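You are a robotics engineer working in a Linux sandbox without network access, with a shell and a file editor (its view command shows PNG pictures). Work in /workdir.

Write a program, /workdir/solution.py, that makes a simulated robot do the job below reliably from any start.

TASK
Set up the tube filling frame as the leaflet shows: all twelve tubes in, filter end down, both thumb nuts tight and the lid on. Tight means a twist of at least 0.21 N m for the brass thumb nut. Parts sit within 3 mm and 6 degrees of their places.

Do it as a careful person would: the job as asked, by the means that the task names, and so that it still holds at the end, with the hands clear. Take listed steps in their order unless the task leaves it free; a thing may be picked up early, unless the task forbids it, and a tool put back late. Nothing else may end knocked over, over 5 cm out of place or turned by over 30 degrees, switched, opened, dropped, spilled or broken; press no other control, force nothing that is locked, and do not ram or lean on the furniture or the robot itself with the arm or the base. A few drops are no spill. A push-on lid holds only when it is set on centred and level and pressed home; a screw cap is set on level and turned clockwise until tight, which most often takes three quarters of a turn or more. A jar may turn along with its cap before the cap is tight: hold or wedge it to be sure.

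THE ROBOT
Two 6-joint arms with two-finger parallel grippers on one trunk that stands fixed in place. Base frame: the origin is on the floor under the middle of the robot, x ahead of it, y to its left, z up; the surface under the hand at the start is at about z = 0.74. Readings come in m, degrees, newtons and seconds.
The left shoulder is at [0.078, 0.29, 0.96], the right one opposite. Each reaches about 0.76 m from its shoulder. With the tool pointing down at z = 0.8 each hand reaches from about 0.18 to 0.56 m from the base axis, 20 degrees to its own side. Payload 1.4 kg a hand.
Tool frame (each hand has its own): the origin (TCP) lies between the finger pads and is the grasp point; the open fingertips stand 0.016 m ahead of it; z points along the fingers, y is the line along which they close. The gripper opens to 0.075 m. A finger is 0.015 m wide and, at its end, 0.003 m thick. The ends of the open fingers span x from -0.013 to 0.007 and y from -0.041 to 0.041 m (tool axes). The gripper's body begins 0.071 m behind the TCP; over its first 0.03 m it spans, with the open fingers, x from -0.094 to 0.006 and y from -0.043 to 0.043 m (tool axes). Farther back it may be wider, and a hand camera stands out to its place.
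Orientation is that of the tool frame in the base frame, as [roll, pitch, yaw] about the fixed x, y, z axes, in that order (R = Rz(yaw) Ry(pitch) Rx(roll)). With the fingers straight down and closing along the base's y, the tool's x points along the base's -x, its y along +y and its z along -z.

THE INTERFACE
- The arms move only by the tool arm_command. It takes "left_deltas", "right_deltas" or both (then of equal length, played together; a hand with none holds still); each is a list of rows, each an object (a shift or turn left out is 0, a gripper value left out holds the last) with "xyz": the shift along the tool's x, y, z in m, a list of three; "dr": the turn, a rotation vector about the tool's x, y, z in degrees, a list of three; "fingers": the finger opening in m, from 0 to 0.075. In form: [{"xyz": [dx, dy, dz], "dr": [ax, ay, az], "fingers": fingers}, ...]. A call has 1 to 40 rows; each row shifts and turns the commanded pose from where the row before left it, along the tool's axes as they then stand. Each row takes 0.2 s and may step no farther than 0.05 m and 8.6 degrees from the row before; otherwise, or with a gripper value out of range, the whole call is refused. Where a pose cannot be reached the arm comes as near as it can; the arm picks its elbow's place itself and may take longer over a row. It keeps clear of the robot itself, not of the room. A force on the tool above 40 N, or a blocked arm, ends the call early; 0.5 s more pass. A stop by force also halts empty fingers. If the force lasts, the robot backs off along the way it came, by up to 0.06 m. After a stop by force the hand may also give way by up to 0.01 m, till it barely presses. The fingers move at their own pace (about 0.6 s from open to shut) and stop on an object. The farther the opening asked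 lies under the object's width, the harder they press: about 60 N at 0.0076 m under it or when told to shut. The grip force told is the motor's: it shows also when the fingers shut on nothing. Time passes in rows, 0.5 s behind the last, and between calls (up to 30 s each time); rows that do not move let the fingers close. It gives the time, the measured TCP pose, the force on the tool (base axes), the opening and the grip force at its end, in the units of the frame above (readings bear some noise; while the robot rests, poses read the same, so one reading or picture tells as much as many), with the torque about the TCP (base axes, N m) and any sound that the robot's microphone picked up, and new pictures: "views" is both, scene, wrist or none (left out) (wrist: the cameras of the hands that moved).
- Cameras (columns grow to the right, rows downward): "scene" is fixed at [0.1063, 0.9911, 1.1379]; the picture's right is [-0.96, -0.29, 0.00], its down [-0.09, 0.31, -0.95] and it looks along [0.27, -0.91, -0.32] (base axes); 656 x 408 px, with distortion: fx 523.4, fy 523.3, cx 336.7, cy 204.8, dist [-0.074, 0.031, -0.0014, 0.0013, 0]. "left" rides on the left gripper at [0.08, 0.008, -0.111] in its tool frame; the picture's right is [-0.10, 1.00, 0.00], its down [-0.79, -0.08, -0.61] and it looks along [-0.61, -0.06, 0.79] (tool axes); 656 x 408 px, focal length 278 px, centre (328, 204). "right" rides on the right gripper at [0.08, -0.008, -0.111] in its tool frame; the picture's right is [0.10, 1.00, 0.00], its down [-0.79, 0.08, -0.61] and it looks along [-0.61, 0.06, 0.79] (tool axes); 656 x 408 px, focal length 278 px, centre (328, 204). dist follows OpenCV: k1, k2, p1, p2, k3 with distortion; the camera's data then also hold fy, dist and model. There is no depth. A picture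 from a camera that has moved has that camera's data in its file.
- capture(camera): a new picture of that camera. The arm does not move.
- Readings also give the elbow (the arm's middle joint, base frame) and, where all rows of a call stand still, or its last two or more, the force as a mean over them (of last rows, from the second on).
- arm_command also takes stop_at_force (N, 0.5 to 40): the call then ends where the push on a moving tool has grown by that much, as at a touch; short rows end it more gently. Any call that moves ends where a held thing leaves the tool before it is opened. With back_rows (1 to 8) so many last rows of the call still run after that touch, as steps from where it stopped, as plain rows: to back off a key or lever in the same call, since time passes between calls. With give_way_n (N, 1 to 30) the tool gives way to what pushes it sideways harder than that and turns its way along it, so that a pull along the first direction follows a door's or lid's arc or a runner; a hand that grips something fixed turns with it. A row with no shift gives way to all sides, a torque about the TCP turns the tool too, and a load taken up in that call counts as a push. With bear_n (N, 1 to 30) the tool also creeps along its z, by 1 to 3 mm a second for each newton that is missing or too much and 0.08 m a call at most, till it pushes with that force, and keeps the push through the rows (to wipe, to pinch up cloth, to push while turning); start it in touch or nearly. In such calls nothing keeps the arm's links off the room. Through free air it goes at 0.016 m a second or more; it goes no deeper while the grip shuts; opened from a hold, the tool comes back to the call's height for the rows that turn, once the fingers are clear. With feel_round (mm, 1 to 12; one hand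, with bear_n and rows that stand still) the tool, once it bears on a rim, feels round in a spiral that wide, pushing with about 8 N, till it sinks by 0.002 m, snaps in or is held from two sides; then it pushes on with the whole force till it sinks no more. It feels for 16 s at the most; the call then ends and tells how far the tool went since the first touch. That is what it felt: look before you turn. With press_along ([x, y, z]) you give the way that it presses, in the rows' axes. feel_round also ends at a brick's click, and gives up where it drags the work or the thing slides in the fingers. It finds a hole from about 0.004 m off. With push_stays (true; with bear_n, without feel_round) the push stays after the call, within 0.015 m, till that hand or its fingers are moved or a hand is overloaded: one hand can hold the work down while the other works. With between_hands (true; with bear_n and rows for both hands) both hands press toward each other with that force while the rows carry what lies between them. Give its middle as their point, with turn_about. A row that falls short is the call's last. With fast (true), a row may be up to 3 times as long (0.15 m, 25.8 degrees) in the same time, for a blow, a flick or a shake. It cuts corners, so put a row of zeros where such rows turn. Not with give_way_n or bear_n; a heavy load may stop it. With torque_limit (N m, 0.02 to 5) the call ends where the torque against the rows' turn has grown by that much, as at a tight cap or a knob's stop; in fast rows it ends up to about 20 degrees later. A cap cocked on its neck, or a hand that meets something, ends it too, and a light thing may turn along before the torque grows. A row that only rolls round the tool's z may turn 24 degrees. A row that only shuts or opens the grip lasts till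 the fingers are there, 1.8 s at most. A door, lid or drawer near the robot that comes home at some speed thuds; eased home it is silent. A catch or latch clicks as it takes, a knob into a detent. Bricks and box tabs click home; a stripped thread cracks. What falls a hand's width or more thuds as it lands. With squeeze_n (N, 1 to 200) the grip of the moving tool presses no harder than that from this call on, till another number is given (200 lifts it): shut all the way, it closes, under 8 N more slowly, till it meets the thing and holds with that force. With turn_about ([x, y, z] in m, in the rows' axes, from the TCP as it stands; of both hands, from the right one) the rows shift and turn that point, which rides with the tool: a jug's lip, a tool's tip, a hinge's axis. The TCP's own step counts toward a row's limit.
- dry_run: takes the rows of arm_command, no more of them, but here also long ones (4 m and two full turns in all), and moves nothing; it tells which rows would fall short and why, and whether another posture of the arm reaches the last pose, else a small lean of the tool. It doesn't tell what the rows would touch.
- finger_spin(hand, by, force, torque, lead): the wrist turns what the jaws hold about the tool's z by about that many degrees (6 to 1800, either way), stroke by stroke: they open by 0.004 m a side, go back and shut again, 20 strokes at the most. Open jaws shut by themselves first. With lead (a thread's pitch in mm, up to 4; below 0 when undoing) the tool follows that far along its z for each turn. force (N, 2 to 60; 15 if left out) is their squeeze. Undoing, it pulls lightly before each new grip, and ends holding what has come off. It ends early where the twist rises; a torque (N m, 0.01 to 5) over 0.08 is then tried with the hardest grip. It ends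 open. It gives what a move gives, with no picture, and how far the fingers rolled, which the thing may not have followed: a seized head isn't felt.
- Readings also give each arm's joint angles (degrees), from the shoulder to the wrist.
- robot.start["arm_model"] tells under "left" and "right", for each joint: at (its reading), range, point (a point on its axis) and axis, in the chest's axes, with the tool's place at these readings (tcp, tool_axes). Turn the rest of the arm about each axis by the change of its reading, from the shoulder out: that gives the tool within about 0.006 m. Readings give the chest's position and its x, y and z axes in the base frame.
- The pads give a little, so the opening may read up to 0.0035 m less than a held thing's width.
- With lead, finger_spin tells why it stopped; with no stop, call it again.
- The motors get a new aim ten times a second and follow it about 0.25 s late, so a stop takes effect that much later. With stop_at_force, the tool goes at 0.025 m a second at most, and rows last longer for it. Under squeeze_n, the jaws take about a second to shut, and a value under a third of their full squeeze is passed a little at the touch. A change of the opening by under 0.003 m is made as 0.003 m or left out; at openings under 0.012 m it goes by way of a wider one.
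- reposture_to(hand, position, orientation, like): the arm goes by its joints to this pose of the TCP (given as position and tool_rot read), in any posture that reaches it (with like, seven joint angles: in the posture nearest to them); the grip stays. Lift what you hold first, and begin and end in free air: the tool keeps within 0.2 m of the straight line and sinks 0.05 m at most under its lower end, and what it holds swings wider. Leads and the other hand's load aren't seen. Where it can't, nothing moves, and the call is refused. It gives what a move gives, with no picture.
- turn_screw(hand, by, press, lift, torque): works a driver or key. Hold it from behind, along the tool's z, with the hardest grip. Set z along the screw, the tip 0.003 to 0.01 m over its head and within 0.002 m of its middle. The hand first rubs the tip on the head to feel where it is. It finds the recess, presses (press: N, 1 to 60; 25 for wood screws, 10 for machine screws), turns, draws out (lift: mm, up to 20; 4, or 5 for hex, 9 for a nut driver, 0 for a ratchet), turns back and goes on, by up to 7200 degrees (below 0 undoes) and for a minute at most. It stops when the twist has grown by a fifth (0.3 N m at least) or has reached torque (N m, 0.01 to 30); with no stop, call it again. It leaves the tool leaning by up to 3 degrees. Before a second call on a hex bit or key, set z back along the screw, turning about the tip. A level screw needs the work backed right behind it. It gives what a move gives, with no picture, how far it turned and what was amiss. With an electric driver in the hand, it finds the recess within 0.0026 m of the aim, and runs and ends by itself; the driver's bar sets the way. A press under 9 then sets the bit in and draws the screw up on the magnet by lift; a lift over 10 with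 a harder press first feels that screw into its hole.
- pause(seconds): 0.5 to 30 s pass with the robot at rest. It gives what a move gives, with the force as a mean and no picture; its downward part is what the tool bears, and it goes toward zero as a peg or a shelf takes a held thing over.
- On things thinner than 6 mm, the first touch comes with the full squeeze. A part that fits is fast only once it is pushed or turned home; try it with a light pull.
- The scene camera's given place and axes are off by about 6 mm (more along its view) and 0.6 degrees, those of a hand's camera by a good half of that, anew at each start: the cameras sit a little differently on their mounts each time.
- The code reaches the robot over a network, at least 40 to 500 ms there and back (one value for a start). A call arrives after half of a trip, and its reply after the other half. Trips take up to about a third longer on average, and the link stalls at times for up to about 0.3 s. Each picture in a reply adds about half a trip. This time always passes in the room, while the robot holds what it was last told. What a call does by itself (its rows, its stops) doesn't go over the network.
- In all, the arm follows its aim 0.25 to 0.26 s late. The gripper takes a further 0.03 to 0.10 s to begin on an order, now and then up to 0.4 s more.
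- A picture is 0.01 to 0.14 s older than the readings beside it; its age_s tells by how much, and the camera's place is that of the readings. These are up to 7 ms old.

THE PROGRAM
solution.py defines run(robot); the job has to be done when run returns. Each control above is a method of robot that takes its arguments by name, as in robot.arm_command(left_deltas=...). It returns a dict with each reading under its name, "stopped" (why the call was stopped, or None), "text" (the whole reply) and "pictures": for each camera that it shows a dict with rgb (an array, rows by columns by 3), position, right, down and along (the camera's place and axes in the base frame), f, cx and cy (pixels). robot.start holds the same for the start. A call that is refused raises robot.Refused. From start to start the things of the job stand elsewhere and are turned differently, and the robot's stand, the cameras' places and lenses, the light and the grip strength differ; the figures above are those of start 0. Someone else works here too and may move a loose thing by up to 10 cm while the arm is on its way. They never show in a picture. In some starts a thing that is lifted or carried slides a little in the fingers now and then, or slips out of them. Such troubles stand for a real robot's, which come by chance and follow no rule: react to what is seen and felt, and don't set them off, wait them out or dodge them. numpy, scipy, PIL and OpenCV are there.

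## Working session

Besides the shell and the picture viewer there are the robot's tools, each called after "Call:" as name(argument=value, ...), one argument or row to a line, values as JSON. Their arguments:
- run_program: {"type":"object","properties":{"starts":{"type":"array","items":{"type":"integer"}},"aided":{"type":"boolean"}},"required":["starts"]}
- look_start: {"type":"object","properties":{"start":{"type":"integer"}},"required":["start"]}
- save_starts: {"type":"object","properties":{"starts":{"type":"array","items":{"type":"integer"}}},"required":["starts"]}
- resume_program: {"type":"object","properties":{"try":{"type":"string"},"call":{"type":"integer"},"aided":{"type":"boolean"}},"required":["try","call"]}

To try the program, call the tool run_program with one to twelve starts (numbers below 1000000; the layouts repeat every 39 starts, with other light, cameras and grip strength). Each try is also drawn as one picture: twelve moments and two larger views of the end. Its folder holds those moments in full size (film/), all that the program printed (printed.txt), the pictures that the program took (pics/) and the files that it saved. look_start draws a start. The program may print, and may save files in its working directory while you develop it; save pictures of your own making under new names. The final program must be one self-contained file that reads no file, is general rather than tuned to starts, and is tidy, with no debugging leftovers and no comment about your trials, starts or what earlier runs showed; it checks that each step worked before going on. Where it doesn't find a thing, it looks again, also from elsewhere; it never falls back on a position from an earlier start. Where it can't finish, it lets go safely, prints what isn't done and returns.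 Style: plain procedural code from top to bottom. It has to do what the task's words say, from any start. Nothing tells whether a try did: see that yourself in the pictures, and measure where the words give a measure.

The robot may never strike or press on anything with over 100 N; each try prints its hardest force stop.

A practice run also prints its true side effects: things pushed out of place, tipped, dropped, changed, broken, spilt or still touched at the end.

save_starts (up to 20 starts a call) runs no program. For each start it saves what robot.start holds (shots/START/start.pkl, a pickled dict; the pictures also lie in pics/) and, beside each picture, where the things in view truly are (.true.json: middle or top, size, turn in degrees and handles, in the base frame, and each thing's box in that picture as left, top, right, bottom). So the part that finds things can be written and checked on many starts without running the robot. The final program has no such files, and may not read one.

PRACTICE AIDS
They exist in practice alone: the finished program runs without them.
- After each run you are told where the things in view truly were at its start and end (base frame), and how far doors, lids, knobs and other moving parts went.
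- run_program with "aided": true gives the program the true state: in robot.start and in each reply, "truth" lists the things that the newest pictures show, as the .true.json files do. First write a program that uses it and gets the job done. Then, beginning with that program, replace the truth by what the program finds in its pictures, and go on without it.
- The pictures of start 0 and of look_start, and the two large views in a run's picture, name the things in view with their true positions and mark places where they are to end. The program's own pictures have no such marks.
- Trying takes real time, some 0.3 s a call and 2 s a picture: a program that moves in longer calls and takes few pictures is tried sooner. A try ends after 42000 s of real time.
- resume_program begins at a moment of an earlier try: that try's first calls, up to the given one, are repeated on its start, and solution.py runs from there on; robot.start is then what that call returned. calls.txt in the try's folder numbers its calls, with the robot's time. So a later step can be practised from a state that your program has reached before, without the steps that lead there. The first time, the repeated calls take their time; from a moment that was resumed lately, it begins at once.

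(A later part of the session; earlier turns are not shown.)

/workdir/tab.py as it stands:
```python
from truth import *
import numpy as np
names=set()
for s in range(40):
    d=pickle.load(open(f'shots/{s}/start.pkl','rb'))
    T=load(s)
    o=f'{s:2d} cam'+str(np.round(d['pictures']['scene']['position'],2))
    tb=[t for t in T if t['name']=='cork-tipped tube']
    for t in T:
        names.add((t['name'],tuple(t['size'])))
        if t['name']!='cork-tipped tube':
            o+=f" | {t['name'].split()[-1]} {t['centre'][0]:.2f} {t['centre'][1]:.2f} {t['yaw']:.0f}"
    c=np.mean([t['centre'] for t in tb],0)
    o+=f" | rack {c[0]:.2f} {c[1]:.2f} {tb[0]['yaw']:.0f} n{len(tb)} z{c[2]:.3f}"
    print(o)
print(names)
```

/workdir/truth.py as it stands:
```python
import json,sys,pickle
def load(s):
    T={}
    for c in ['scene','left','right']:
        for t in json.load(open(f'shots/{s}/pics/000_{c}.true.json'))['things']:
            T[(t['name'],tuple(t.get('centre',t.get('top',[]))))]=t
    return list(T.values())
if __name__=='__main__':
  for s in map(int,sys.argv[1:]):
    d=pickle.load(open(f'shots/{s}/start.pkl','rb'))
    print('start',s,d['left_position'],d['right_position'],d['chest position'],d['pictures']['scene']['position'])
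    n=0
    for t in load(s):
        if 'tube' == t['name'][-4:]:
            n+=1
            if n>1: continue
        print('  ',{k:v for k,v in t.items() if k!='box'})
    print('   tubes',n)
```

```bash
cd /workdir; cat src/e_plan.py src/f_watch.py
```

```text
# ---------------------------------------------------------------- grasps and seats

IMPOSSIBLE = 20
WIDTH = {"base": 8, "pad": 56, "block": 56, "tray": 56, "tube": 8, "sleeve": 22, "nut": 28.5, "lid": 20}
OPENING = {"base": 32, "pad": 75, "block": 75, "tray": 75, "tube": 22, "sleeve": 40, "nut": 46, "lid": 40}
# what a part rests on in the frame, at which places and height, and how far it goes down to get there
SEATS = {
    "pad": ("base", [(0, 0)], 16, POST_TOP - 16),
    "block": ("base", [(0, 0)], 24, POST_TOP - 24),
    "tube": ("block", BLOCK_HOLES, 0, 30),
    "sleeve": ("base", [(x, 0) for x in POSTS], 54, POST_TOP - 54),
    "tray": ("base", [(0, 0)], 125, POST_TOP - 125),
    "nut": ("base", [(x, 0) for x in POSTS], 141, POST_TOP - 141),
    "lid": ("tray", [(0, 0)], 17.5, 6),
}
YAWS = np.arange(0, 360, 15)


def gripping(x, lowest, yaw, tilt, lean=0):
    """A tool pose with the pads about a point on a part's x axis, and the lower fingertip at this height."""
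    pose = pointing(0, 0, 0, yaw, tilt, lean)
    tips = apply(pose, corners((-5, -39, 16), (7, 39, 16)))
    return shift(x - 6 * pose[0, 2], -6 * pose[1, 2], lowest - tips[:, 2].min()) @ pose


def grasp_table(part):
    """The tool's poses on a part as it takes it and as it then holds it, and what each grasp costs."""
    tilts = (-8, 0, 9, 18, 27, 36, 44)
    rows = {
        "tube": [(0, 72, 0, t, 0, abs(t - 30) / 20) for t in (18, 24, 30, 36, 42, 47)],
        "sleeve": [(0, 38, 0, t, 0, abs(t - 20) / 30) for t in (0, 10, 20, 30, 40, 50, 58)],
        "nut": [(0, 15.5, 0, t, 0, abs(t - 10) / 25) for t in (0, 10, 20, 30, 40, 49, 56)],
        "lid": [(0, 12.5, yaw, t, 0, t / 40) for yaw in YAWS[:12] for t in (0, 15, 30, 42, 53)],
        "pad": [(x, 1.5, 0, t, 0, abs(t) / 40 + abs(x) / 70) for x in (2, -45, -85, -115) for t in tilts],
        "block": [(x, 6 - abs(lean) / 4, 0, t, lean, abs(t) / 40 + abs(x) / 30 + abs(lean) / 8)
                  for x in (2, -25) for t in tilts for lean in (0, -8, 8, -15, 15)],
        "tray": [(x, 2.5, 0, t, lean, abs(t) / 40 + abs(x) / 30 + abs(lean) / 6)
                 for x in (0, -35) for t in tilts for lean in (0, -9, 9)],
    }[part]
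    taking = np.array([gripping(*row[:5]) for row in rows])
    return taking, taking @ turn(0, -np.array(rows)[:, 4] * DEG), np.array(rows)[:, 5]


GRASPS = {part: grasp_table(part) for part in SEATS}


def symmetries(name):
    return turn(2, (YAWS if kind(name) in ("tube", "sleeve", "nut") else np.array([0, 180])) * DEG)


def spun(name, poses, grasps):
    """Tool poses for part poses, by grasp and by the turns that leave the part the same."""
    return poses[..., None, None, :, :] @ (symmetries(name) @ grasps[:, None])


def pose_costs(hand, poses, opening=0, maps=None):
    """What tool poses cost for being near the joints' limits and, where maps are given, near to things."""
    angles = true_joints(hand, poses)
    room = joint_room(hand, angles) / DEG
    costs = np.where(room > 0, 1.5 * ramp(room, 16, 0) ** 2, IMPOSSIBLE - room / 4) + 0.15 * abs(angles[..., 4:]).sum(-1)
    if maps is not None and (room > 0).any():
        touching, near = (crowding(hand, angles[room > 0], hand_points(opening), maps, level) for level in (0, 1))
        costs[room > 0] += IMPOSSIBLE * (touching > 0) + np.minimum(near / 60, 2)
    return costs


def table_costs(hand, name, poses, grasps, maps=None):
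    """The cost of taking a part from, or setting it on, these poses; by pose, grasp and turn."""
    tools = spun(name, poses, grasps)
    lifted = shift(0, 0, 30 if kind(name) == "tube" else 15) @ tools
    return np.maximum(pose_costs(hand, tools, OPENING[kind(name)], maps), pose_costs(hand, lifted))


def seat_costs(hand, name, seats, grasps, maps=None):
    """The cost of seating a part, by seat, grasp and turn, and how far above its seat it has to be let go."""
    tools, depth = spun(name, seats, grasps), SEATS[kind(name)][3]
    drops = np.arange(0, 61, 6) if name in ("pad", "block") and maps is not None else np.zeros(1)
    costs = np.array([pose_costs(hand, shift(0, 0, drop) @ tools, OPENING[kind(name)], maps) + drop / 25
                      for drop in drops])
    return costs.min(0) + pose_costs(hand, shift(0, 0, depth + 10) @ tools), drops[costs.argmin(0)]


def free_seats(name):
    """The places in the frame that are still open to a part. For a tube, those farthest from the hand come first."""
    support, places, height, _ = SEATS[kind(name)]
    taken = [S["pose"][other][:2, 3] for other in children(support) if kind(other) == kind(name) and other != name]
    seats = np.array([shift(x, y, height) for x, y in places if all(length(spot - (x, y)) > 10 for spot in taken)])
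    if kind(name) == "tube":
        distances = length((where(support) @ seats)[:, :3, 3] - SHOULDER[nearer_hand("rack")][:3, 3])
        return seats[[distances.argmax()]]
    return seats


def seat_poses(name):
    """The free seats in the room, also where the part below isn't in the frame yet."""
    support = SEATS[kind(name)][0]
    if support == "base" or seated(support):
        return where(support) @ free_seats(name)
    return where("base") @ shift(0, 0, SEATS[support][2]) @ free_seats(name)


def seated(name):
    return S["parent"].get(name) == SEATS[kind(name)][0]


def nearer_hand(name):
    return "left" if where(name)[1, 3] > 0 else "right"


def best(costs):
    return np.unravel_index(costs.argmin(), costs.shape)


def pick_costs(name, maps):
    taking, _, costs = GRASPS[kind(name)]
    return {hand: table_costs(hand, name, where(name), taking, maps) + costs[:, None] for hand in SIDE}


def direct_plan(name):
    """The cheapest way to take a part straight to its seat: cost, hand, and the tool's pose on the part."""
    maps, (taking, holding, _) = obstacles(), GRASPS[kind(name)]
    plans = []
    for hand, picks in pick_costs(name, maps).items():
        costs = picks + seat_costs(hand, name, seat_poses(name), holding, maps)[0].min((0, 2))[:, None]
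        grasp, spin = best(costs)
        plans.append((costs.min(), hand, symmetries(name)[spin] @ taking[grasp]))
    return min(plans, key=lambda plan: plan[0])


def onward_costs(name):
    """For each hand and grasp, the cost of seating a part that has been taken."""
    _, holding, costs = GRASPS[kind(name)]
    maps = obstacles([name])
    return {hand: costs + seat_costs(hand, name, seat_poses(name), holding, maps)[0].min((0, 2)) for hand in SIDE}


def outline_points(name):
    _, _, _, _, half_x, half_y, _, _ = SOLIDS[kind(name)][0]
    return lattice((-half_x, -half_y, 0), (half_x, half_y, 0), 18)


def stage_plan(name, holds, onward, keep_clear=None):
    """The best spot on the table to set a part on: cost, hand, number of the hold, and the part's pose there.

    For each hand, holds gives the tool's poses on the held part and their costs.
    """
    taking, maps = GRASPS[kind(name)][0], obstacles([name])
    blocked = (part_heights(standing([name])) > 0) | (S["ground"] > 0)
    room = distance_from(blocked if keep_clear is None else blocked | keep_clear)
    yaws = np.arange(0, np.pi, np.pi / 18) if len(symmetries(name)) == 2 else np.zeros(1)
    spots = flat(*np.meshgrid(np.arange(200, 720, 18), np.arange(-600, 720, 24), yaws)).reshape(-1, 4, 4)
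    index = cells(apply(spots, outline_points(name)))
    gaps, inland = room[index].min(1), S["inland"][index].min(1)
    extra = 2 * ramp(gaps, 65, 15) ** 2 + 2 * ramp(inland, 30, -10) ** 2 + length(spots[:, :2, 3] - where(name)[:2, 3]) / 600
    spots, extra = (each[(gaps > 16) & (inland > (-10 if len(yaws) > 1 else 12))] for each in (spots, extra))

    def rate(chosen, maps):
        sets = [(hand, table_costs(hand, name, spots[chosen], poses, maps) + costs[:, None])
                for hand, (poses, costs) in holds.items() if len(poses)]
        takes = [(table_costs(hand, name, spots[chosen], taking[costs <= costs.min() + 4], maps).min(2)
                  + costs[costs <= costs.min() + 4]).min(1) for hand, costs in onward.items()]
        return sets, extra[chosen] + np.min([costs.min((1, 2)) for _, costs in sets], 0) + 0.5 * np.min(takes, 0)

    plans = [(np.inf, None, None, None)]
    if not len(spots) or not any(len(poses) for poses, _ in holds.values()):
        return plans[0]
    totals = rate(np.arange(len(spots)), None)[1]
    for spot in np.argsort(totals)[:150]:
        if totals[spot] + 0.5 > min(plan[0] for plan in plans):
            break
        sets, total = rate([spot], maps)
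        hand, costs = min(sets, key=lambda each: each[1].min())
        if costs.min() < IMPOSSIBLE:
            _, hold, spin = best(costs)
            plans.append((total[0], hand, hold, spots[spot] @ symmetries(name)[spin]))
    return min(plans, key=lambda plan: plan[0])


def relay_plan(name, onward, keep_clear=None):
    """The cheapest way to move a part to a better spot: cost, hand, and the tool's pose on the part."""
    (taking, holding, _), picks = GRASPS[kind(name)], pick_costs(name, obstacles())
    usable = {hand: np.argsort(costs.min(1))[:min(8, (costs.min(1) < IMPOSSIBLE).sum())] for hand, costs in picks.items()}
    holds = {hand: (holding[grasps], picks[hand].min(1)[grasps]) for hand, grasps in usable.items()}
    cost, hand, hold, _ = stage_plan(name, holds, onward, keep_clear)
    if hand is None:
        return cost, None, None
    grasp = usable[hand][hold]
    return cost, hand, symmetries(name)[picks[hand][grasp].argmin()] @ taking[grasp]


# ---------------------------------------------------------------- towing

# the height at which a fingertip goes into a post hole, or the fingers take a post
TOW_HEIGHT = {"base": 48, "pad": 8, "block": 30, "tray": 9}
TOW_STEP = 12


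def station_costs(poses):
    """How well the frame could be put together with the base at these poses."""
    def least(hand, x, z, tools, costs):
        return (pose_costs(hand, (poses @ shift(x, 0, z))[:, None] @ np.array(tools)) + costs).min(1)

    def either(name, *arguments):
        return np.min([least(hand, *arguments) + 3 * (hand != nearer_hand(name)) for hand in SIDE], 0)

    tilts, height = np.repeat([0, 10, 20, 27], 2), POST_TOP + 32
    along = [pointing(0, 0, 0, yaw, tilt) for yaw, tilt in zip([0, 180] * 4, tilts)]
    slants = np.repeat([8, 24, 42], 12)
    round_about = [pointing(0, 0, 0, yaw, tilt) for yaw, tilt in zip(np.tile(YAWS[::2], 3), slants)]
    costs = 2 * either("pad", 0, height, along, np.minimum(tilts, 8) / 8 + tilts / 40)
    costs += either("tray", 0, height, along, tilts / 40)
    for x in POSTS:
        costs += np.min([least(hand, x, height + 10, round_about, (slants / 30) ** 2) for hand in SIDE], 0)
        costs += least(nearer_hand("rack"), 0.7 * x, 160, round_about, abs(slants - 26) / 15)
    inland = S["inland"][cells(apply(poses, outline_points("base")))].min(1)
    gaps = distance_from(part_heights(["rack"]) > 0)[cells(apply(poses, outline_points("base")))].min(1)
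    return costs + 3 * ramp(inland, 20, -25) ** 2 + 4 * ramp(gaps, 70, 10) ** 2


def tow_poses(name):
    """Tool poses for towing, about the point towed, and their costs."""
    if name == "base":
        rows = [(yaw, tilt, 0) for yaw in YAWS for tilt in (12, 24, 35, 45, 55)]
        return np.array([pointing(0, 0, 0, *row) for row in rows]), abs(np.array(rows)[:, 1] - 30) / 30
    rows = [(yaw, tilt, lean) for yaw in YAWS for tilt in (24, 34, 45) for lean in (0, -25, 25, -45, 45)]
    costs = abs(np.array(rows)[:, 1] - 36) / 30 + abs(np.array(rows)[:, 2]) / 20
    return np.array([pointing(0, 0, 0, *row) for row in rows]) @ shift(-7, 0, -16), costs


def tow_hold(name, start, end, maps):
    """The best way to hold a part while a point of it is towed: cost, hand, and the tool's pose at the start."""
    poses, costs = tow_poses(name)
    points = np.linspace(start, end, 2 + int(length(end - start) / 45))
    costs = costs + 1.2 * (1 + poses[:, :2, 2] @ unit(end - start) / length(poses[:, :2, 2]))
    tools, plans = shift(*points.T, TOW_HEIGHT[name])[:, None] @ poses, [(np.inf, None, None)]
    for hand in SIDE:
        rough = costs + pose_costs(hand, tools).max(0)
        chosen = np.argsort(rough)[:min(40, (rough < IMPOSSIBLE).sum())]
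        if len(chosen):
            fine = costs[chosen] + pose_costs(hand, tools[:, chosen], OPENING["base"] * (name == "base"), maps).max(0)
            plans.append((fine.min(), hand, tools[0, chosen[fine.argmin()]]))
    return min(plans, key=lambda plan: plan[0])


def tow_step(name, states, posts, ways):
    """Where parts (x, y, yaw) get to as the point at a post is towed a step. The base rides on its far end."""
    axes = np.c_[np.cos(states[:, 2]), np.sin(states[:, 2])]
    trail = 215 if name == "base" else 155
    yaws = states[:, 2] + np.sign(posts) * (axes[:, 0] * ways[:, 1] - axes[:, 1] * ways[:, 0]) * TOW_STEP / trail
    points = states[:, :2] + posts[:, None] * axes + TOW_STEP * ways
    return np.c_[points - posts[:, None] * np.c_[np.cos(yaws), np.sin(yaws)], yaws]


def tow_plan(name, goal_costs, proven):
    """Up to four tows that bring a part to a good pose, and the loose parts that are in their way.

    A tow is its post, its way, and the part's states along it. A plan counts once its last pose is proven.
    """
    maps = obstacles()
    loose = [other for other in children(None) if other not in (name, "rack", "base")
             and min(costs.min() for costs in pick_costs(other, maps).values()) < IMPOSSIBLE]
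    room = distance_from((part_heights(standing(loose + family(name))) > 0) | (S["ground"] > 0))
    owners = sum((distance_from(part_heights([other]) > 0) < (38 if name == "base" else 20)) << i
                 for i, other in enumerate(loose)) + np.zeros(GRID_SHAPE, int)
    tolls = np.array([sum(1.5 + (other in LONG_PARTS) for i, other in enumerate(loose) if hit >> i & 1)
                      for hit in range(1 << len(loose))])
    outline, pose = outline_points(name), where(name)
    needed = min(18, room[cells(apply(pose, outline))].min() - 1)
    least_inland = min(-15, S["inland"][cells(apply(pose, outline))].min() - 1)
    beam = [(0.0, np.r_[pose[:2, 3], heading(pose)], 0, [])]
    plans = [(goal_costs(pose[None])[0], 0, [])]
    for _ in range(4):
        origins, posts, angles = (each.ravel() for each in np.meshgrid(range(len(beam)), POSTS, YAWS * DEG))
        ways, hits = np.c_[np.cos(angles), np.sin(angles)], np.array([each[2] for each in beam])[origins]
        paths, alive, ends = [np.array([each[1] for each in beam])[origins]], np.ones(len(origins), bool), []
        reached = np.ones((2, len(origins)), bool)
        for step in range(22):
            poses = flat(*paths[-1].T)
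            points, index = (poses @ shift(posts))[:, :2, 3], cells(apply(poses, outline))
            for i, hand in enumerate(SIDE):
                away = points - SHOULDER[hand][:2, 3]
                reached[i] &= (length(away) < 715) & (length(away) > 240) & ((unit(away) * ways).sum(1) < 0.4)
            pulled = ((points - poses[:, :2, 3]) * ways).sum(1) > -45
            alive &= reached.any(0) & pulled & (room[index].min(1) > needed) & (S["inland"][index].min(1) > least_inland)
            hits = hits | np.bitwise_or.reduce(owners[index], 1) * (step > 1)
            ends += [(i, step, hits[i]) for i in np.flatnonzero(alive) if step > 1 and step % 2 == 0]
            paths.append(tow_step(name, paths[-1], posts, ways))
        if not ends:
            break
        paths, (tows, steps, hits) = np.array(paths), np.array(ends).T
        states = paths[steps, tows]
        spent = np.array([each[0] for each in beam])[origins[tows]] + 1 + steps * TOW_STEP / 300
        order = np.argsort(spent + tolls[hits])
        order = order[np.unique((states[order] / (14, 14, 0.13)).round(), axis=0, return_index=True)[1]]
        totals = spent[order] + tolls[hits[order]] + goal_costs(flat(*states[order].T))
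        ranked = [(total, i, beam[origins[tows[i]]][3] + [(posts[tows[i]], ways[tows[i]], paths[:steps[i] + 1, tows[i]])])
                  for total, i in sorted(zip(totals, order))]
        plans += [(total, hits[i], moves) for total, i, moves in ranked[:300]]
        varied = np.unique([(states[i] / (45, 45, 0.35)).round() for _, i, _ in ranked], axis=0, return_index=True)[1]
        beam = [(spent[i], states[i], hits[i], moves) for _, i, moves in (ranked[k] for k in sorted(varied)[:45])]
    return first_sound_plan(name, sorted(plans, key=lambda plan: plan[0]), loose, proven)


def tow_ends(post, path):
    return (flat(*path[[0, -1]].T) @ shift(post))[:, :2, 3]


def first_sound_plan(name, plans, loose, proven):
    """Of plans in the order of their cost, the best whose tows a hand can make."""
    spaces, holds, found = {}, {}, (np.inf, [], [])
    for cost, hit, moves in plans[:400]:
        if cost + 1 > found[0]:
            break
        blockers = [other for i, other in enumerate(loose) if hit >> i & 1]
        if hit not in spaces:
            spaces[hit] = obstacles(family(name) + blockers)
        for post, _, path in moves:
            key = (hit, post, path.tobytes())
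            if cost < found[0]:
                holds[key] = holds.get(key) or tow_hold(name, *tow_ends(post, path), spaces[hit])[0]
                cost += holds[key] / 2 if holds[key] < IMPOSSIBLE else np.inf
        if cost < found[0]:
            cost += proven(flat(*moves[-1][2][-1]) if moves else where(name), spaces[hit])
        if cost < found[0]:
            found = (cost, moves, blockers)
    return found[1:]


def fetch_plan(name):
    """Tows that bring a flat part to where a hand can take it."""
    (taking, _, own), onward = GRASPS[kind(name)], onward_costs(name)
    later = {hand: np.minimum(costs, own + 3 + min(each.min() for each in onward.values()))
             for hand, costs in onward.items()}

    def costs(poses, maps=None):
        return np.min([(table_costs(hand, name, poses, taking, maps).min(-1) + later[hand]).min(-1) for hand in SIDE], 0)

    def proven(pose, maps):
        cost = costs(pose, maps)
        return cost - costs(pose) if cost < IMPOSSIBLE else np.inf

    return tow_plan(name, costs, proven)


def swept(name, moves, margin):
    """The part of the table that a part covers along its tows, with a margin."""
    area = np.zeros(GRID_SHAPE, bool)
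    for _, _, path in moves:
        area[cells(apply(flat(*path.T), outline_points(name)))] = True
    return distance_from(area) < margin


# ---------------------------------------------------------------- keeping track of the parts

SURE = 0.6


def rest_poses(name):
    """The ways a part can lie on the table, the proper one first."""
    return [np.eye(4)]


def refit(view, name, deviations, needed=0.66):
    """Fit a part that may have shifted a little."""
    before = remember()
    loosen(name, deviations)
    if (fit(view, name, needed, search=True) or 0) >= needed:
        return True
    S.update(before)
    return False


def observe(view):
    """Correct the filter by a picture. Notes which parts it shows in their places, and which it should have shown."""
    for name in children("left") + children("right"):
        loosen(name, spread(0.25, 0.25))
    shares = fit_all(view)
    note_camera(view)
    for name, share in shares.items():
        if share is None or share >= SURE:
            continue
        pose = where(name)
        if S["parent"][name] in SIDE:
            shares[name] = float(refit(view, name, spread(4, 4)))
        elif S["parent"][name] is None and length(pose[:3, 3] - view["camera"][:3, 3]) < 520:
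            if refit(view, name, on_table(3, 4)) or share < 0.4 and detect([view], name, resting(name), pose[:2, 3], 130):
                shares.update({member: fit(view, member) for member in family(name)})
            elif share < 0.35:
                S["doubted"].add(name)
    view["shown"] = {name for name, share in shares.items() if share is not None and share >= SURE}
    view["hidden"] = {name for name, share in shares.items() if share is None}
    S["doubted"] -= view["shown"]
    return view


def resting(name):
    """How a part on the table lies, without its place and heading."""
    pose = where(name)
    return min(rest_poses(name), key=lambda rest: length(rest[2, :3] - pose[2, :3]))


def viewpoint(hand, points, owners=()):
    """A free pose from which this hand's camera has these points near and in plain sight, and its cost."""
    random, maps, count = S["random"], obstacles(), 1500
    centre, shoulder = points.mean(0), SHOULDER[hand][:3, 3]
    azimuth = np.arctan2(*(centre - shoulder)[1::-1]) / DEG
    poses = pointing(0, 0, 0, azimuth + random.uniform(-85, 85, count), random.uniform(-25, 40, count))
    cameras = poses @ S["mount"][hand]
    rays = unit(np.c_[random.uniform((-0.8, -0.55), (0.8, -0.12), (count, 2)), np.ones(count)])
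    distances = random.uniform(200, 520, count)
    poses[:, :3, 3] = centre - apply(cameras, (rays * distances[:, None])[:, None])[:, 0]
    local = apply(inverse(poses @ S["mount"][hand]), points)
    right, down = (local[..., :2] / np.maximum(local[..., 2:], 1)).transpose(2, 0, 1)
    framed = (abs(right) < 1.1) & (down > -0.68) & (down < np.minimum(0.7 * abs(right) - 0.1, 0.4))
    angles = true_joints(hand, poses)
    costs = distances / 100 + 8 * (1 - framed.mean(1)) + pose_costs(hand, poses) + 0.3 * length(angles - angles_now(hand))
    chosen = np.argsort(costs)[:400]
    chosen = chosen[(costs[chosen] < IMPOSSIBLE) & (arm_gap(hand, angles[chosen]) > 75)]
    chosen = chosen[crowding(hand, angles[chosen], hand_points(0), maps, 2) == 0][:40]
    centres, found = balls(OTHER[hand], angles_now(OTHER[hand])), [(np.inf, None)]
    for i in chosen:
        camera = poses[i] @ S["mount"][hand]
        sight = np.linspace(camera[:3, 3], points, 15)[:-2]
        covered = (length(sight[:, :, None] - centres) < 0.8 * BALL_RADII).any((0, 2))
        faces = occluders(camera)
        faces = [each[~np.isin(faces[2] // 10, [PARTS.index(name) for name in owners])] for each in faces]
        covered |= hidden(faces, local[i], np.full(len(points), -1))
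        found.append((costs[i] + 8 * covered.mean() + random.uniform(0, 0.7), poses[i]))
    return min(found, key=lambda each: each[0])


def look_at(points, owners=(), hands=SIDE):
    """Take a picture of some points with the free hand that sees them better."""
    options = [(*viewpoint(hand, points, owners), hand) for hand in hands if not children(hand)]
    _, pose, hand = min(options, key=lambda option: option[0])
    if pose is None:
        raise RuntimeError("no place to look from")
    return observe(travel(hand, pose, 0, look=True))


def look_at_part(name, hands=SIDE):
    return look_at(apply(where(name), part_points(name)[::11]), family(name), hands)


def forget(name):
    for member in family(name)[::-1]:
        S["last"][member] = where(member)[:3, 3]
        del S["pose"][member], S["parent"][member]
        S["doubted"].discard(member)


def search(name):
    """Find a part that isn't where it was thought to be: near its last place first, then all over the table."""
    centre, views = S["last"].get(name, np.array([480.0, 50, 0])), []
    for radius in (60, 110, 110, 160, 220, 300, 700, 700, 700, 700, 700, 700):
        spots = GRID[::10, ::10][(S["inland"][::10, ::10] > 0)]
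        spots = spots[length(spots[:, :2] - centre[:2]) < max(radius, length(spots[:, :2] - centre[:2]).min() + 60)]
        middle = spots[S["random"].integers(len(spots))] if radius > 150 else spots.mean(0)
        views = views[-5:] + [look_at(spots[length(spots - middle) < 120])]
        for rest in rest_poses(name):
            if len(views) > 1 and detect(views, name, rest, centre[:2], radius + 60):
                S["doubted"].discard(name)
                return
    raise RuntimeError(f"the {kind(name)} is nowhere to be seen")


def locate(name):
    """Make sure of where a part on the table is."""
    for _ in range(2):
        if name in look_at_part(name)["shown"]:
            return
    if children(name):
        S["last"][name] = where(name)[:3, 3]
    else:
        forget(name)
    search(name)


def clear_doubts():
    for name in missing():
        search(name)
    while S["doubted"]:
        locate(S["doubted"].pop())
```

```bash
cd /workdir; cat src/g_job.py; cat dev/harness.py dev/dbg.py dev/mock.py dev/sim.py dev/build.py
```

```text
# ---------------------------------------------------------------- handling

SQUEEZE = {"base": 200, "pad": 200, "block": 200, "tray": 200, "tube": 4, "sleeve": 20, "nut": 20, "lid": 20}


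def make_room(hand, poses):
    """Park the other hand if it is near these poses."""
    angles = true_joints(hand, np.array(poses))
    if arm_gap(hand, np.vstack([line(angles_now(hand), angles[0]), angles])).min() < 100:
        park(OTHER[hand])


def approach(hand, name, offset, opening):
    """Go over a pose given on a part, and look. Gives whether the part is still as it was thought to be."""
    expected, root = where(name), S["parent"][name] or name
    make_room(hand, [expected @ offset])
    view = observe(travel(hand, above(hand, expected @ offset, opening), opening, look=True))
    if not view["shown"] & {name, root}:
        locate(root)
    points = part_points(name)
    return length(apply(where(name), points) - apply(expected, points)).max() < 8


def come_down(hand, goal, within=0.8):
    travel(hand, shift(0, 0, 12) @ goal)
    settle(hand, shift(0, 0, 12) @ goal, within=within)
    slide(hand, goal, 6)


def grip(hand, name):
    """Shut the fingers, and check by their opening that the part is between them."""
    set_fingers(hand, 0, 6, squeeze_n=SQUEEZE[kind(name)])
    if not -4.5 < S["opening"][hand] - WIDTH[kind(name)] < 3:
        gap = S["opening"][hand]
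        set_fingers(hand, OPENING[kind(name)], 4)
        raise RuntimeError(f"the fingers met {gap:.0f} mm instead of the {kind(name)}")


def pick(hand, name, grasp):
    """Take a part and lift it clear. Gives whether it was still there to be taken."""
    if not approach(hand, name, grasp, OPENING[kind(name)]):
        return False
    come_down(hand, where(name) @ grasp)
    grip(hand, name)
    held = inverse(tool(hand)) @ where(name)
    held[1, 3] -= (held @ grasp)[1, 3]
    lean = abs(np.arcsin(grasp[2, 1])) / DEG
    set_pose(name, hand, tool(hand) @ held, spread((1, 1, 1 + lean), (1, 0.7 + lean / 4, 1)), tool(hand))
    slide(hand, shift(0, 0, 30 if kind(name) == "tube" else 15) @ tool(hand), 8, afresh=MASS[kind(name)] > 0.1)
    check_hold(hand, name, travel(hand, above(hand, tool(hand), S["opening"][hand]), look=True))
    return True


def check_hold(hand, name, view):
    observe(view)
    if S["opening"][hand] < WIDTH[kind(name)] - 5 or name not in view["shown"] | view["hidden"]:
        raise RuntimeError(f"the {kind(name)} doesn't sit in the hand as it should")
    return view


def let_go(hand, name, parent, pose, deviations):
    """Open the fingers, draw back, and look whether the part is at this pose."""
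    set_fingers(hand, OPENING[kind(name)] - 3 * (kind(name) == "tube"), 4)
    set_pose(name, parent, pose, deviations)
    view = observe(travel(hand, above(hand, tool(hand), S["opening"][hand]), look=True))
    for _ in range(2):
        if name not in view["shown"]:
            view = look_at_part(name)
    if name not in view["shown"]:
        forget(name)
        raise RuntimeError(f"the {kind(name)} isn't where it was let go")


def put_on_table(hand, name, onward, keep_clear=None):
    _, _, _, spot = stage_plan(name, {hand: (inverse(S["pose"][name])[None], np.zeros(1))}, onward, keep_clear)
    if spot is None:
        raise RuntimeError(f"no room to set the {kind(name)} down")
    goal = spot @ inverse(S["pose"][name])
    make_room(hand, [goal])
    check_hold(hand, name, travel(hand, above(hand, goal, S["opening"][hand]), look=True))
    goal = spot @ inverse(S["pose"][name])
    come_down(hand, shift(0, 0, -1.5) @ goal, 1.5)
    pose = where(name)
    let_go(hand, name, None, flat(pose[0, 3], pose[1, 3], heading(pose)), on_table(2, 2))


def hole_points(name):
    """The points of a part that have to meet a post or a hole."""
    return np.array([(x, 0.0, 0.0) for x in (POSTS if name in LONG_PARTS else (0,))])


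def seat_errors(name, seat):
    """How far a held part's hole points are from its seat: sideways and upward."""
    misses = apply(where(name), hole_points(name)) - apply(where(SEATS[kind(name)][0]) @ seat, hole_points(name))
    return length(misses[:, :2]).max(), misses[:, 2].max()


def line_up(hand, name, seat, height, nudge=(0, 0)):
    """Bring a held part over its seat, by pictures."""
    support = SEATS[kind(name)][0]
    for attempt in range(5):
        goal = shift(*nudge, height) @ where(support) @ seat @ inverse(S["pose"][name])
        settle(hand, goal, S["pose"][name][:3, 3], 0.3, 0.35 if name in LONG_PARTS else 1.2)
        check_hold(hand, name, picture(hand))
        if name in LONG_PARTS and attempt == 0:
            watch_over(hand, name)
        if seat_errors(name, inverse(where(support)) @ shift(*nudge) @ where(support) @ seat)[0] < 0.6:
            return


def watch_over(hand, name):
    """Look at a held part and the posts with the other hand."""
    points = apply(where("base"), [(x, 0, z) for x in POSTS for z in (60, 100, 140, 165)])
    if "base" not in look_at(points, ("base", name), [OTHER[hand]])["shown"]:
        locate("base")


def thread(hand, name, seat):
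    """Start a held part onto its posts or into its hole; where it stands on the edge, lift it and try beside."""
    support, _, _, depth = SEATS[kind(name)]
    for attempt in range(9):
        angle = 2.4 * attempt
        line_up(hand, name, seat, depth + 4, 0.55 * np.sqrt(max(attempt - 1, 0)) * np.array([np.cos(angle), np.sin(angle)]))
        start = tool(hand)
        slide(hand, shift(0, 0, depth - 8 - seat_errors(name, seat)[1]) @ start, 2.5, rest=2)
        loosen(name, spread(1, 2))
        check_hold(hand, name, picture(hand))
        sideways, height = seat_errors(name, seat)
        if sideways < 3 and height < depth - 4:
            return
        slide(hand, shift(0, 0, depth + 6 - height) @ tool(hand), 4, afresh=True)
    raise RuntimeError(f"the {kind(name)} doesn't go onto its place")


def put_in_frame(hand, name):
    """Seat a held part. Gives False if this hold doesn't allow it."""
    support, _, _, depth = SEATS[kind(name)]
    costs, drops = seat_costs(hand, name, seat_poses(name), inverse(S["pose"][name])[None], obstacles())
    if costs.min() >= IMPOSSIBLE:
        return False
    place, _, spin = best(costs)
    seat, drop = free_seats(name)[place] @ symmetries(name)[spin], drops[best(costs)]

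    def goal(height):
        return shift(0, 0, height) @ where(support) @ seat @ inverse(S["pose"][name])

    make_room(hand, [goal(0), goal(depth)])
    view = check_hold(hand, name, travel(hand, above(hand, goal(depth + 8), S["opening"][hand]), look=True))
    if not view["shown"] & {"base", support} and name not in LONG_PARTS:
        watch_over(hand, name)
    travel(hand, goal(depth + 8))
    thread(hand, name, seat)
    slide(hand, shift(0, 0, drop - 1 - seat_errors(name, seat)[1]) @ tool(hand), 7)
    let_go(hand, name, support, where(support) @ seat, spread((0.3, 0.3, 0.3), (0.4, 0.4, 1.5)))
    return True


def tow(name, post, way, path):
    """Tow a flat part by a fingertip in its post hole, or the base by its post."""
    start, end = tow_ends(post, path)
    _, hand, hold = tow_hold(name, start, end, obstacles(family(name)))
    if hand is None:
        raise RuntimeError(f"no hand can tow the {kind(name)}")
    hold = inverse(where(name)) @ hold
    make_room(hand, [shift(*(end - start)) @ where(name) @ hold])
    if not approach(hand, name, shift(0, 0, 6) @ hold, OPENING["base"] * (name == "base")):
        return
    begin_at = where(name) @ hold
    if name == "base":
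        come_down(hand, begin_at)
        grip(hand, name)
        haul(hand, shift(*(end - start)) @ tool(hand))
    else:
        come_down(hand, shift(*-way) @ begin_at, 0.6)
        slide(hand, shift(0, 0, -4 - 9 * length(begin_at[:2, 2])) @ tool(hand), 3)
        slide(hand, shift(*(end - start + 5 * way)) @ tool(hand), 9)
        slide(hand, shift(0, 0, 22) @ tool(hand), 6, afresh=True)
    set_pose(name, None, flat(*path[-1]), on_table(8, 14))
    view = observe(travel(hand, above(hand, tool(hand), S["opening"][hand]), look=True))
    if name not in view["shown"]:
        locate(name)


def haul(hand, goal):
    """With a post in the fingers, ease that end of the base off the table and walk it to a pose."""
    start, weight = tool(hand), [(6, (0, 0, 0), 1.1)]
    joints = S["joints"][hand]
    bias = S["aim"][hand] - S["slack"][hand] - joints - gravity_torques(hand, joints, weight) / STIFFNESS
    drive(hand, np.tile(joints, (7, 1)), bias)
    distance = length(goal[:3, 3] - start[:3, 3])
    for _ in range(int(distance / 20) + 8):
        left = (goal[:3, 3] - tool(hand)[:3, 3]) @ unit(goal[:3, 3] - start[:3, 3])
        if left < 5 or length(S["reply"][hand + "_contact_force"]) > 30:
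            break
        share = min(1, 1 - (left - 25) / distance)
        slide(hand, shift(*(share * (goal - start)[:2, 3]), 3) @ start, 8, rest=0)
    slide(hand, shift(0, 0, start[2, 3] - tool(hand)[2, 3]) @ tool(hand), 8, rest=0)
    drive(hand, np.tile(S["joints"][hand], (7, 1)), np.zeros(6))
    set_fingers(hand, OPENING["base"], 4)


def tow_or_clear(name, moves, blockers):
    """Take the first step of a plan of tows: set aside what is in its way, else tow."""
    if not blockers:
        return tow(name, *moves[0])
    other = blockers[0]
    keep_clear = swept(name, moves, 60 if name == "base" else 25)
    onward = onward_costs(other) if name != "base" else {hand: GRASPS[kind(other)][2] for hand in SIDE}
    _, hand, grasp = relay_plan(other, onward, keep_clear)
    if hand is None:
        raise RuntimeError(f"the {kind(other)} can't be set aside")
    if pick(hand, other, grasp):
        put_on_table(hand, other, onward, keep_clear)


def station_base():
    """One step toward having the base where the hands can work on it. Gives whether it is there."""
    moves, blockers = tow_plan("base", station_costs, lambda pose, maps: 0)
    if moves:
        tow_or_clear("base", moves, blockers)
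    return not moves


def advance(name):
    """One step toward having a part in the frame. Gives whether it is there."""
    hand = carrier(name)
    if hand:
        if not put_in_frame(hand, name):
            put_on_table(hand, name, onward_costs(name))
        return seated(name)
    cost, hand, grasp = direct_plan(name)
    if cost >= IMPOSSIBLE:
        _, hand, grasp = relay_plan(name, onward_costs(name))
    if hand:
        pick(hand, name, grasp)
    elif name in LONG_PARTS:
        moves, blockers = fetch_plan(name)
        if not moves:
            raise RuntimeError(f"the {name} is out of reach")
        tow_or_clear(name, moves, blockers)
    else:
        raise RuntimeError(f"the {kind(name)} is out of reach")
    return False


def recover():
    """After a mishap: give up what has left the fingers, and bring both hands into free air."""
    for hand in SIDE:
        for name in children(hand):
            if S["opening"][hand] < WIDTH[kind(name)] - 5 or "left the tool" in (S["reply"]["stopped"] or ""):
                forget(name)
        travel(hand, above(hand, tool(hand), S["opening"][hand]))


def persist(step, *arguments):
    """Repeat a step till it tells that it is done, recovering from mishaps."""
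    mishaps, shaken = 0, False
    for _ in range(24):
        try:
            if shaken:
                shaken = recover()
            clear_doubts()
            if step(*arguments):
                return
        except RuntimeError as mishap:
            print("Trying again:", mishap)
            mishaps, shaken = mishaps + 1, True
            if mishaps > 4:
                raise
    raise RuntimeError("the work doesn't come to an end")


def next_tube():
    shoulder = SHOULDER[nearer_hand("rack")][:3, 3]
    return min((name for name in TUBES if not seated(name)), key=lambda name: length(where(name)[:3, 3] - shoulder))
"""dev wrapper: logs calls, snapshots the state at each picture, traces functions"""
import pickle,shutil,time,sys,importlib.util,traceback,numpy as np,cv2,os
np.set_printoptions(precision=1,suppress=True,linewidth=200)
KEEP=('arms','cov','parent','pose','joints','opening','mount','wood','aim','slack')
class Proxy:
    def __init__(s,robot,m): s.r=robot;s.m=m;s.n=0;s.start=robot.start;s.Refused=robot.Refused;s.f=open('log.pkl','wb');s.t=0
    def __getattr__(s,k):
        def call(**a):
            r=getattr(s.r,k)(**a);s.n+=1;s.t=r.get('time_s',s.t)
            pickle.dump(dict(n=s.n,call=k,args=a,reply={x:y for x,y in r.items() if x not in('pictures','arm_model')},aim=dict(s.m.S['aim']),slack=dict(s.m.S['slack'])),s.f);s.f.flush()
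            odd=[l for l in r.get('text','').split('\n') if l and not l.startswith(('left_','right_','chest','time_s','taken')) and 'joints allow' not in l and 'picture' not in l]
            if odd: s.m.trace('  !',' | '.join(odd)[:260])
            return r
        return call
def state(m): 
    S=m.S;return {k:(S[k].astype(np.float32) if k=='cov' else S[k]) for k in S if k not in('robot','fits','ground','inland','chances','reply','views')}
def load(robot,src='/workdir/dev/main.py'):
    shutil.copy(src,'main_used.py');sp=importlib.util.spec_from_file_location('main','main_used.py');m=importlib.util.module_from_spec(sp);sp.loader.exec_module(m)
    P=Proxy(robot,m);tf=open('trace.txt','w');os.makedirs('snap',exist_ok=True);m.count=0
    def trace(*a): print(f'c{P.n} p{m.count} t{P.t:.0f}',*a,file=tf,flush=True)
    m.trace=trace;mv=m.make_view
    def make_view(hand,pic):
        m.count+=1;cv2.imwrite(f'snap/{m.count:03d}.png',pic['rgb'][...,::-1])
        pickle.dump(dict(S=state(m),hand=hand,call=P.n,pic={k:v for k,v in pic.items() if k!='rgb'},truth=m.S['reply'].get('truth')),open(f'snap/{m.count:03d}.pkl','wb'))
        return mv(hand,pic)
    m.make_view=make_view;mt=m.map_table
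    def map_table(v):
        mt(v);np.savez_compressed('table.npz',**{k:m.S[k].astype(np.float16) for k in('ground','inland','chances')})
    m.map_table=map_table
    return m,P
def save(m,name='end.pkl'): pickle.dump(state(m),open(name,'wb'))
import cv2,numpy as np,pickle,time
import main as m
from mont import mont
np.set_printoptions(precision=2,suppress=True,linewidth=170)
def overlay(view,sc=1,names=None,label=''):
    im=view['rgb'].astype(np.uint8)[...,::-1].copy()
    e=cv2.Canny(view['mask'].astype(np.uint8)*255,1,2)>0;im[e]=(255,255,0)
    if sc!=1: im=cv2.resize(im,None,fx=sc,fy=sc,interpolation=cv2.INTER_CUBIC)
    C=m.true_camera(view)[0];B=m.occluders(C)
    for n in names or m.S['pose']:
        L=m.outline(view,n,m.inverse(C)@m.where(n),B)
        if not len(L['pixels']): continue
        o,f=m.find_edges(view,L,2)
        for u,g in zip(L['pixels'],f&(abs(o)<1)): cv2.circle(im,tuple(np.int32(((u+.5)*sc-.5)*8)),6,(0,255,0) if g else (255,0,255),-1,cv2.LINE_AA,3)
    if label: cv2.putText(im,label,(4,im.shape[0]-8),0,.5,(0,255,255),1)
    return im
def planar(n):
    M=m.where(n);return np.r_[M[:3,3],np.degrees(m.heading(M))]
def loadstate(run,name='end.pkl'):
    d=pickle.load(open(f'/workdir/runs/{run}/{name}','rb'));st=d.get('S',d)
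    m.S.clear();m.S.update(st);m.S['cov']=m.S['cov'].astype(float);m.S['fits']={};m.S['inland']=None
    try: m.S.update({k:v.astype(np.float32) for k,v in np.load(f'/workdir/runs/{run}/table.npz').items()})
    except Exception: pass
    return d
def snap(run,n):
    d=loadstate(run,f'snap/{n:03d}.pkl');return m.make_view(d['hand'],dict(d['pic'],rgb=cv2.imread(f'/workdir/runs/{run}/snap/{n:03d}.png')[...,::-1]))
COL=dict(base=(200,90,40),pad=(40,40,220),block=(255,255,255),rack=(90,160,210),tube=(0,0,0),sleeve=(20,20,20),tray=(170,170,170),nut=(0,150,200),lid=(0,230,255))
def topview(label='',marks=()):
    g=m.S['ground'];im=np.dstack([np.clip(150-g*.4,0,255)]*3).astype(np.uint8);im[m.S['inland']>0]=(120,170,140)
    P=lambda p:((np.array(p)[...,:2]-m.GRID_CORNER)[...,::-1]/m.CELL).round().astype(np.int32)
    for n in sorted(m.S['pose'],key=lambda n:m.where(n)[2,3]):
        for pts in m.PART_POINTS[m.kind(n)]:
            h=cv2.convexHull(P(m.apply(m.where(n),pts)));cv2.fillConvexPoly(im,h,COL[m.kind(n)]);cv2.polylines(im,[h],True,(60,60,60),1)
    for h in m.SIDE:
        for r in (490,534,690): cv2.circle(im,P(m.SHOULDER[h][:3,3]),int(r/2),(255,255,0) if r<600 else (255,0,255),1)
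    for n,pose,c in marks:
        cv2.polylines(im,[cv2.convexHull(P(m.apply(pose,m.PART_POINTS[m.kind(n)][0])))],True,c,1)
    im=np.ascontiguousarray(im[::-1,::-1][20:420,50:750]);cv2.putText(im,str(label),(4,16),0,.55,(0,255,255),1);return im
import pickle,numpy as np
from scipy.spatial.transform import Rotation as Ro
class Mock:
    Refused=ValueError
    def __init__(s,m,n=0):
        s.m=m;s.start=pickle.load(open(f'/workdir/shots/{n}/start.pkl','rb'));s.r=dict(s.start);s.calls=0;s.t=0;s.hook=None
    def reply(s,hands=()):
        return dict(s.r,stopped=None,text='',time_s=s.t,pictures={h:s.start['pictures'][h] for h in hands})
    def capture(s,camera): return s.reply([camera])
    def arm_command(s,views='none',**k):
        s.calls+=1;hands=[]
        for h in('left','right'):
            if h+'_deltas' not in k: continue
            rows=k[h+'_deltas'];assert 1<=len(rows)<=40;hands.append(h)
            R=Ro.from_euler('xyz',s.r[h+'_tool_rot'],degrees=True);p=np.array(s.r[h+'_position'])
            for w in rows:
                d,a=np.array(w.get('xyz',[0,0,0])),np.array(w.get('dr',[0,0,0]))
                assert np.linalg.norm(d)<=.05 and np.linalg.norm(a)<=8.6,(d,a)
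                p=p+R.apply(d);R=R*Ro.from_rotvec(a,degrees=True)
                if 'fingers' in w: assert 0<=w['fingers']<=.075;s.r[h+'_opening']=w['fingers']
            s.r[h+'_position']=list(p);s.r[h+'_tool_rot']=list(R.as_euler('xyz',degrees=True));s.t+=.2*len(rows)+.7
        if s.hook: s.hook(k)
        return s.reply(hands if views=='wrist' else ())
"""kinematic dry run of the whole job on a saved survey"""
import sys,build
from dbg import *
from mock import Mock
import types,traceback
def dry(run,verbose=0,tubes=True):
    loadstate(run);R=Mock(m,0);S=m.S;S.update(robot=R,doubted=set(),last={},random=np.random.default_rng(0))
    for h in m.SIDE:
        P=m.link_frames(h,S['joints'][h])[6];R.r[h+'_position']=list((P[:3,3]+(0,0,740))/1000);R.r[h+'_tool_rot']=list(m.Rotation.from_matrix(P[:3,:3]).as_euler('xyz',degrees=True));R.r[h+'_opening']=0
    m.FRICTION[:]=0;m.STIFFNESS[:]=10**8;m.note_readings(R.r);S['aim']=dict(S['joints']);S['slack']={h:np.zeros(6) for h in m.SIDE}
    log=[]
    m.make_view=lambda h,p:dict(hand=h)
    def observe(v): v.update(shown=set(m.PARTS),hidden=set());return v
    m.observe=observe
    def grip(h,n): R.r[h+'_opening']=m.WIDTH[m.kind(n)]/1000;S['opening'][h]=m.WIDTH[m.kind(n)]
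    m.grip=grip
    def wrap(name,f):
        o=ORIG.setdefault(name,getattr(m,name))
        def g(*a,**k):
            r=o(*a,**k);t=f(r,*a)
            if t: log.append(t)
            return r
        setattr(m,name,g)
    wrap('tow',lambda r,n,p,w,pa:f'tow:{n}{len(pa)*12-12}')
    wrap('put_on_table',lambda r,h,n,*a:f'stage:{h[0]}{n}')
    wrap('put_in_frame',lambda r,h,n:r and m.kind(n)!='tube' and f'{h[0]}:{n}'+(f'(drop{S["drop"]:.0f})' if S.get("drop") else ''))
    o=ORIG.setdefault('let_go',m.let_go)
    def let_go(h,n,par,pose,dev): S['drop']=max(0,round(m.where(n)[2,3]-pose[2,3]));return o(h,n,par,pose,dev)
    m.let_go=let_go
    t=time.time();ims=[topview(run)];ok=True
    try:
        m.persist(m.station_base);log.append(f'st{m.station_costs(m.where("base")[None])[0]:.1f}');b=m.where('base');ims=None
        for n in ['pad','block']+['tube']*12+m.SLEEVES+['tray']+m.NUTS+['lid']:
            m.persist(m.advance,m.next_tube() if n=='tube' else n)
            if n in m.NUTS and hasattr(m,'stroke_plan'):
                h,poses=m.stroke_plan(n)[1:];log.append(f'{h[0]}{len(poses)}');S['pose'][n][2,3]=134
    except Exception as e:
        ok=False;log.append(f'FAIL {n if "n" in dir() else ""} {e}')
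        if verbose or not isinstance(e,RuntimeError): traceback.print_exc()
    print(run,f'{time.time()-t:.0f}s {R.calls}c',' '.join(log),flush=True)
    fin=topview(run);pickle.dump({k:v for k,v in S.items() if k!='robot'},open('/tmp/simend.pkl','wb'));b=m.where('base');loadstate(run)
    return topview(run,[('base',b,(255,255,255))]) if ok else fin
ORIG={}
if __name__=='__main__':
    mont([dry(r,len(sys.argv)==2) for r in sys.argv[1:]],2,'/workdir/v/m.png')
import glob
src=''.join(open(f).read() for f in sorted(glob.glob('/workdir/src/[a-z]_*.py'))).rstrip()+'\n'
open('/workdir/dev/main.py','w').write(src)
```

View /workdir/start0/pics/000_scene.png

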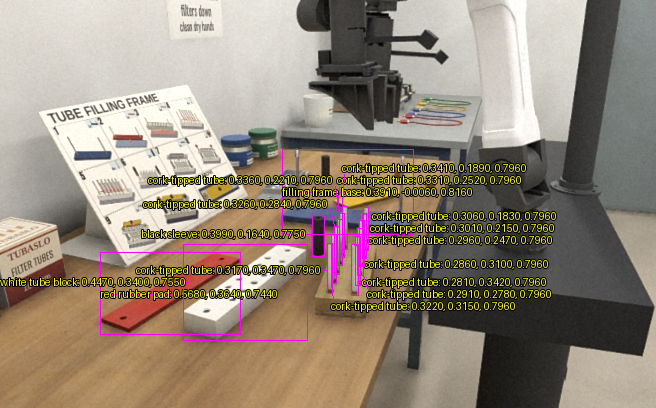

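```bash
cd /workdir; ls runs | tr '\n' ' '; ls v | head -50 | tr '\n' ' '; cd dev; python3 tab.py; cat mont.py; ls ../runs/023_start80; du -sh ../runs; df -h /workdir | tail -1
```

```text
003_start7 004_start0 005_start0 006_start0 007_start41 007_start43 007_start44 007_start53 007_start65 007_start68 007_start70 007_start75 008_start0 009_start0 010_start0 011_start0 012_start0 013_start0 014_start0 015_start0 016_start0 017_start0 018_start0 019_start0 020_start0 021_start0 022_start0 023_start109 023_start80 023_start82 023_start92 a.png leaf.png m.png m0.png m1.png m41.png m43.png m44.png m53.png m65.png m68.png m70.png m75.png s0_left.png s0_right.png s0_scene.png import cv2,sys,numpy as np
def mont(ims,cols,out,sc=1,labels=None):
    ims=[cv2.imread(i) if isinstance(i,str) else i for i in ims]
    ims=[cv2.resize(i,None,fx=sc,fy=sc,interpolation=cv2.INTER_CUBIC if sc>1 else cv2.INTER_AREA) if sc!=1 else i.copy() for i in ims]
    if labels:
        for i,l in zip(ims,labels): cv2.putText(i,str(l),(4,16),0,0.55,(255,0,255),2)
    H=max(i.shape[0] for i in ims);W=max(i.shape[1] for i in ims)
    ims=[cv2.copyMakeBorder(i,0,H-i.shape[0],0,W-i.shape[1],0) for i in ims]
    while len(ims)%cols: ims.append(ims[0]*0)
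    cv2.imwrite(out,np.vstack([np.hstack(ims[i:i+cols]) for i in range(0,len(ims),cols)]))
if __name__=='__main__':
    f=sys.argv[3:];mont(f,int(sys.argv[1]),'/workdir/v/m.png',float(sys.argv[2]),[x.split('/')[-1][:-4] for x in f])
__pycache__
calls.txt
end.pkl
film
film.png
log.pkl
main_used.py
pics
printed.txt
snap
solution.py
table.npz
trace.txt
448M	../runs
/dev/vda        252G  2.2G   79G   3% /
python3.13: can't open file '/workdir/dev/tab.py': [Errno 2] No such file or directory
```

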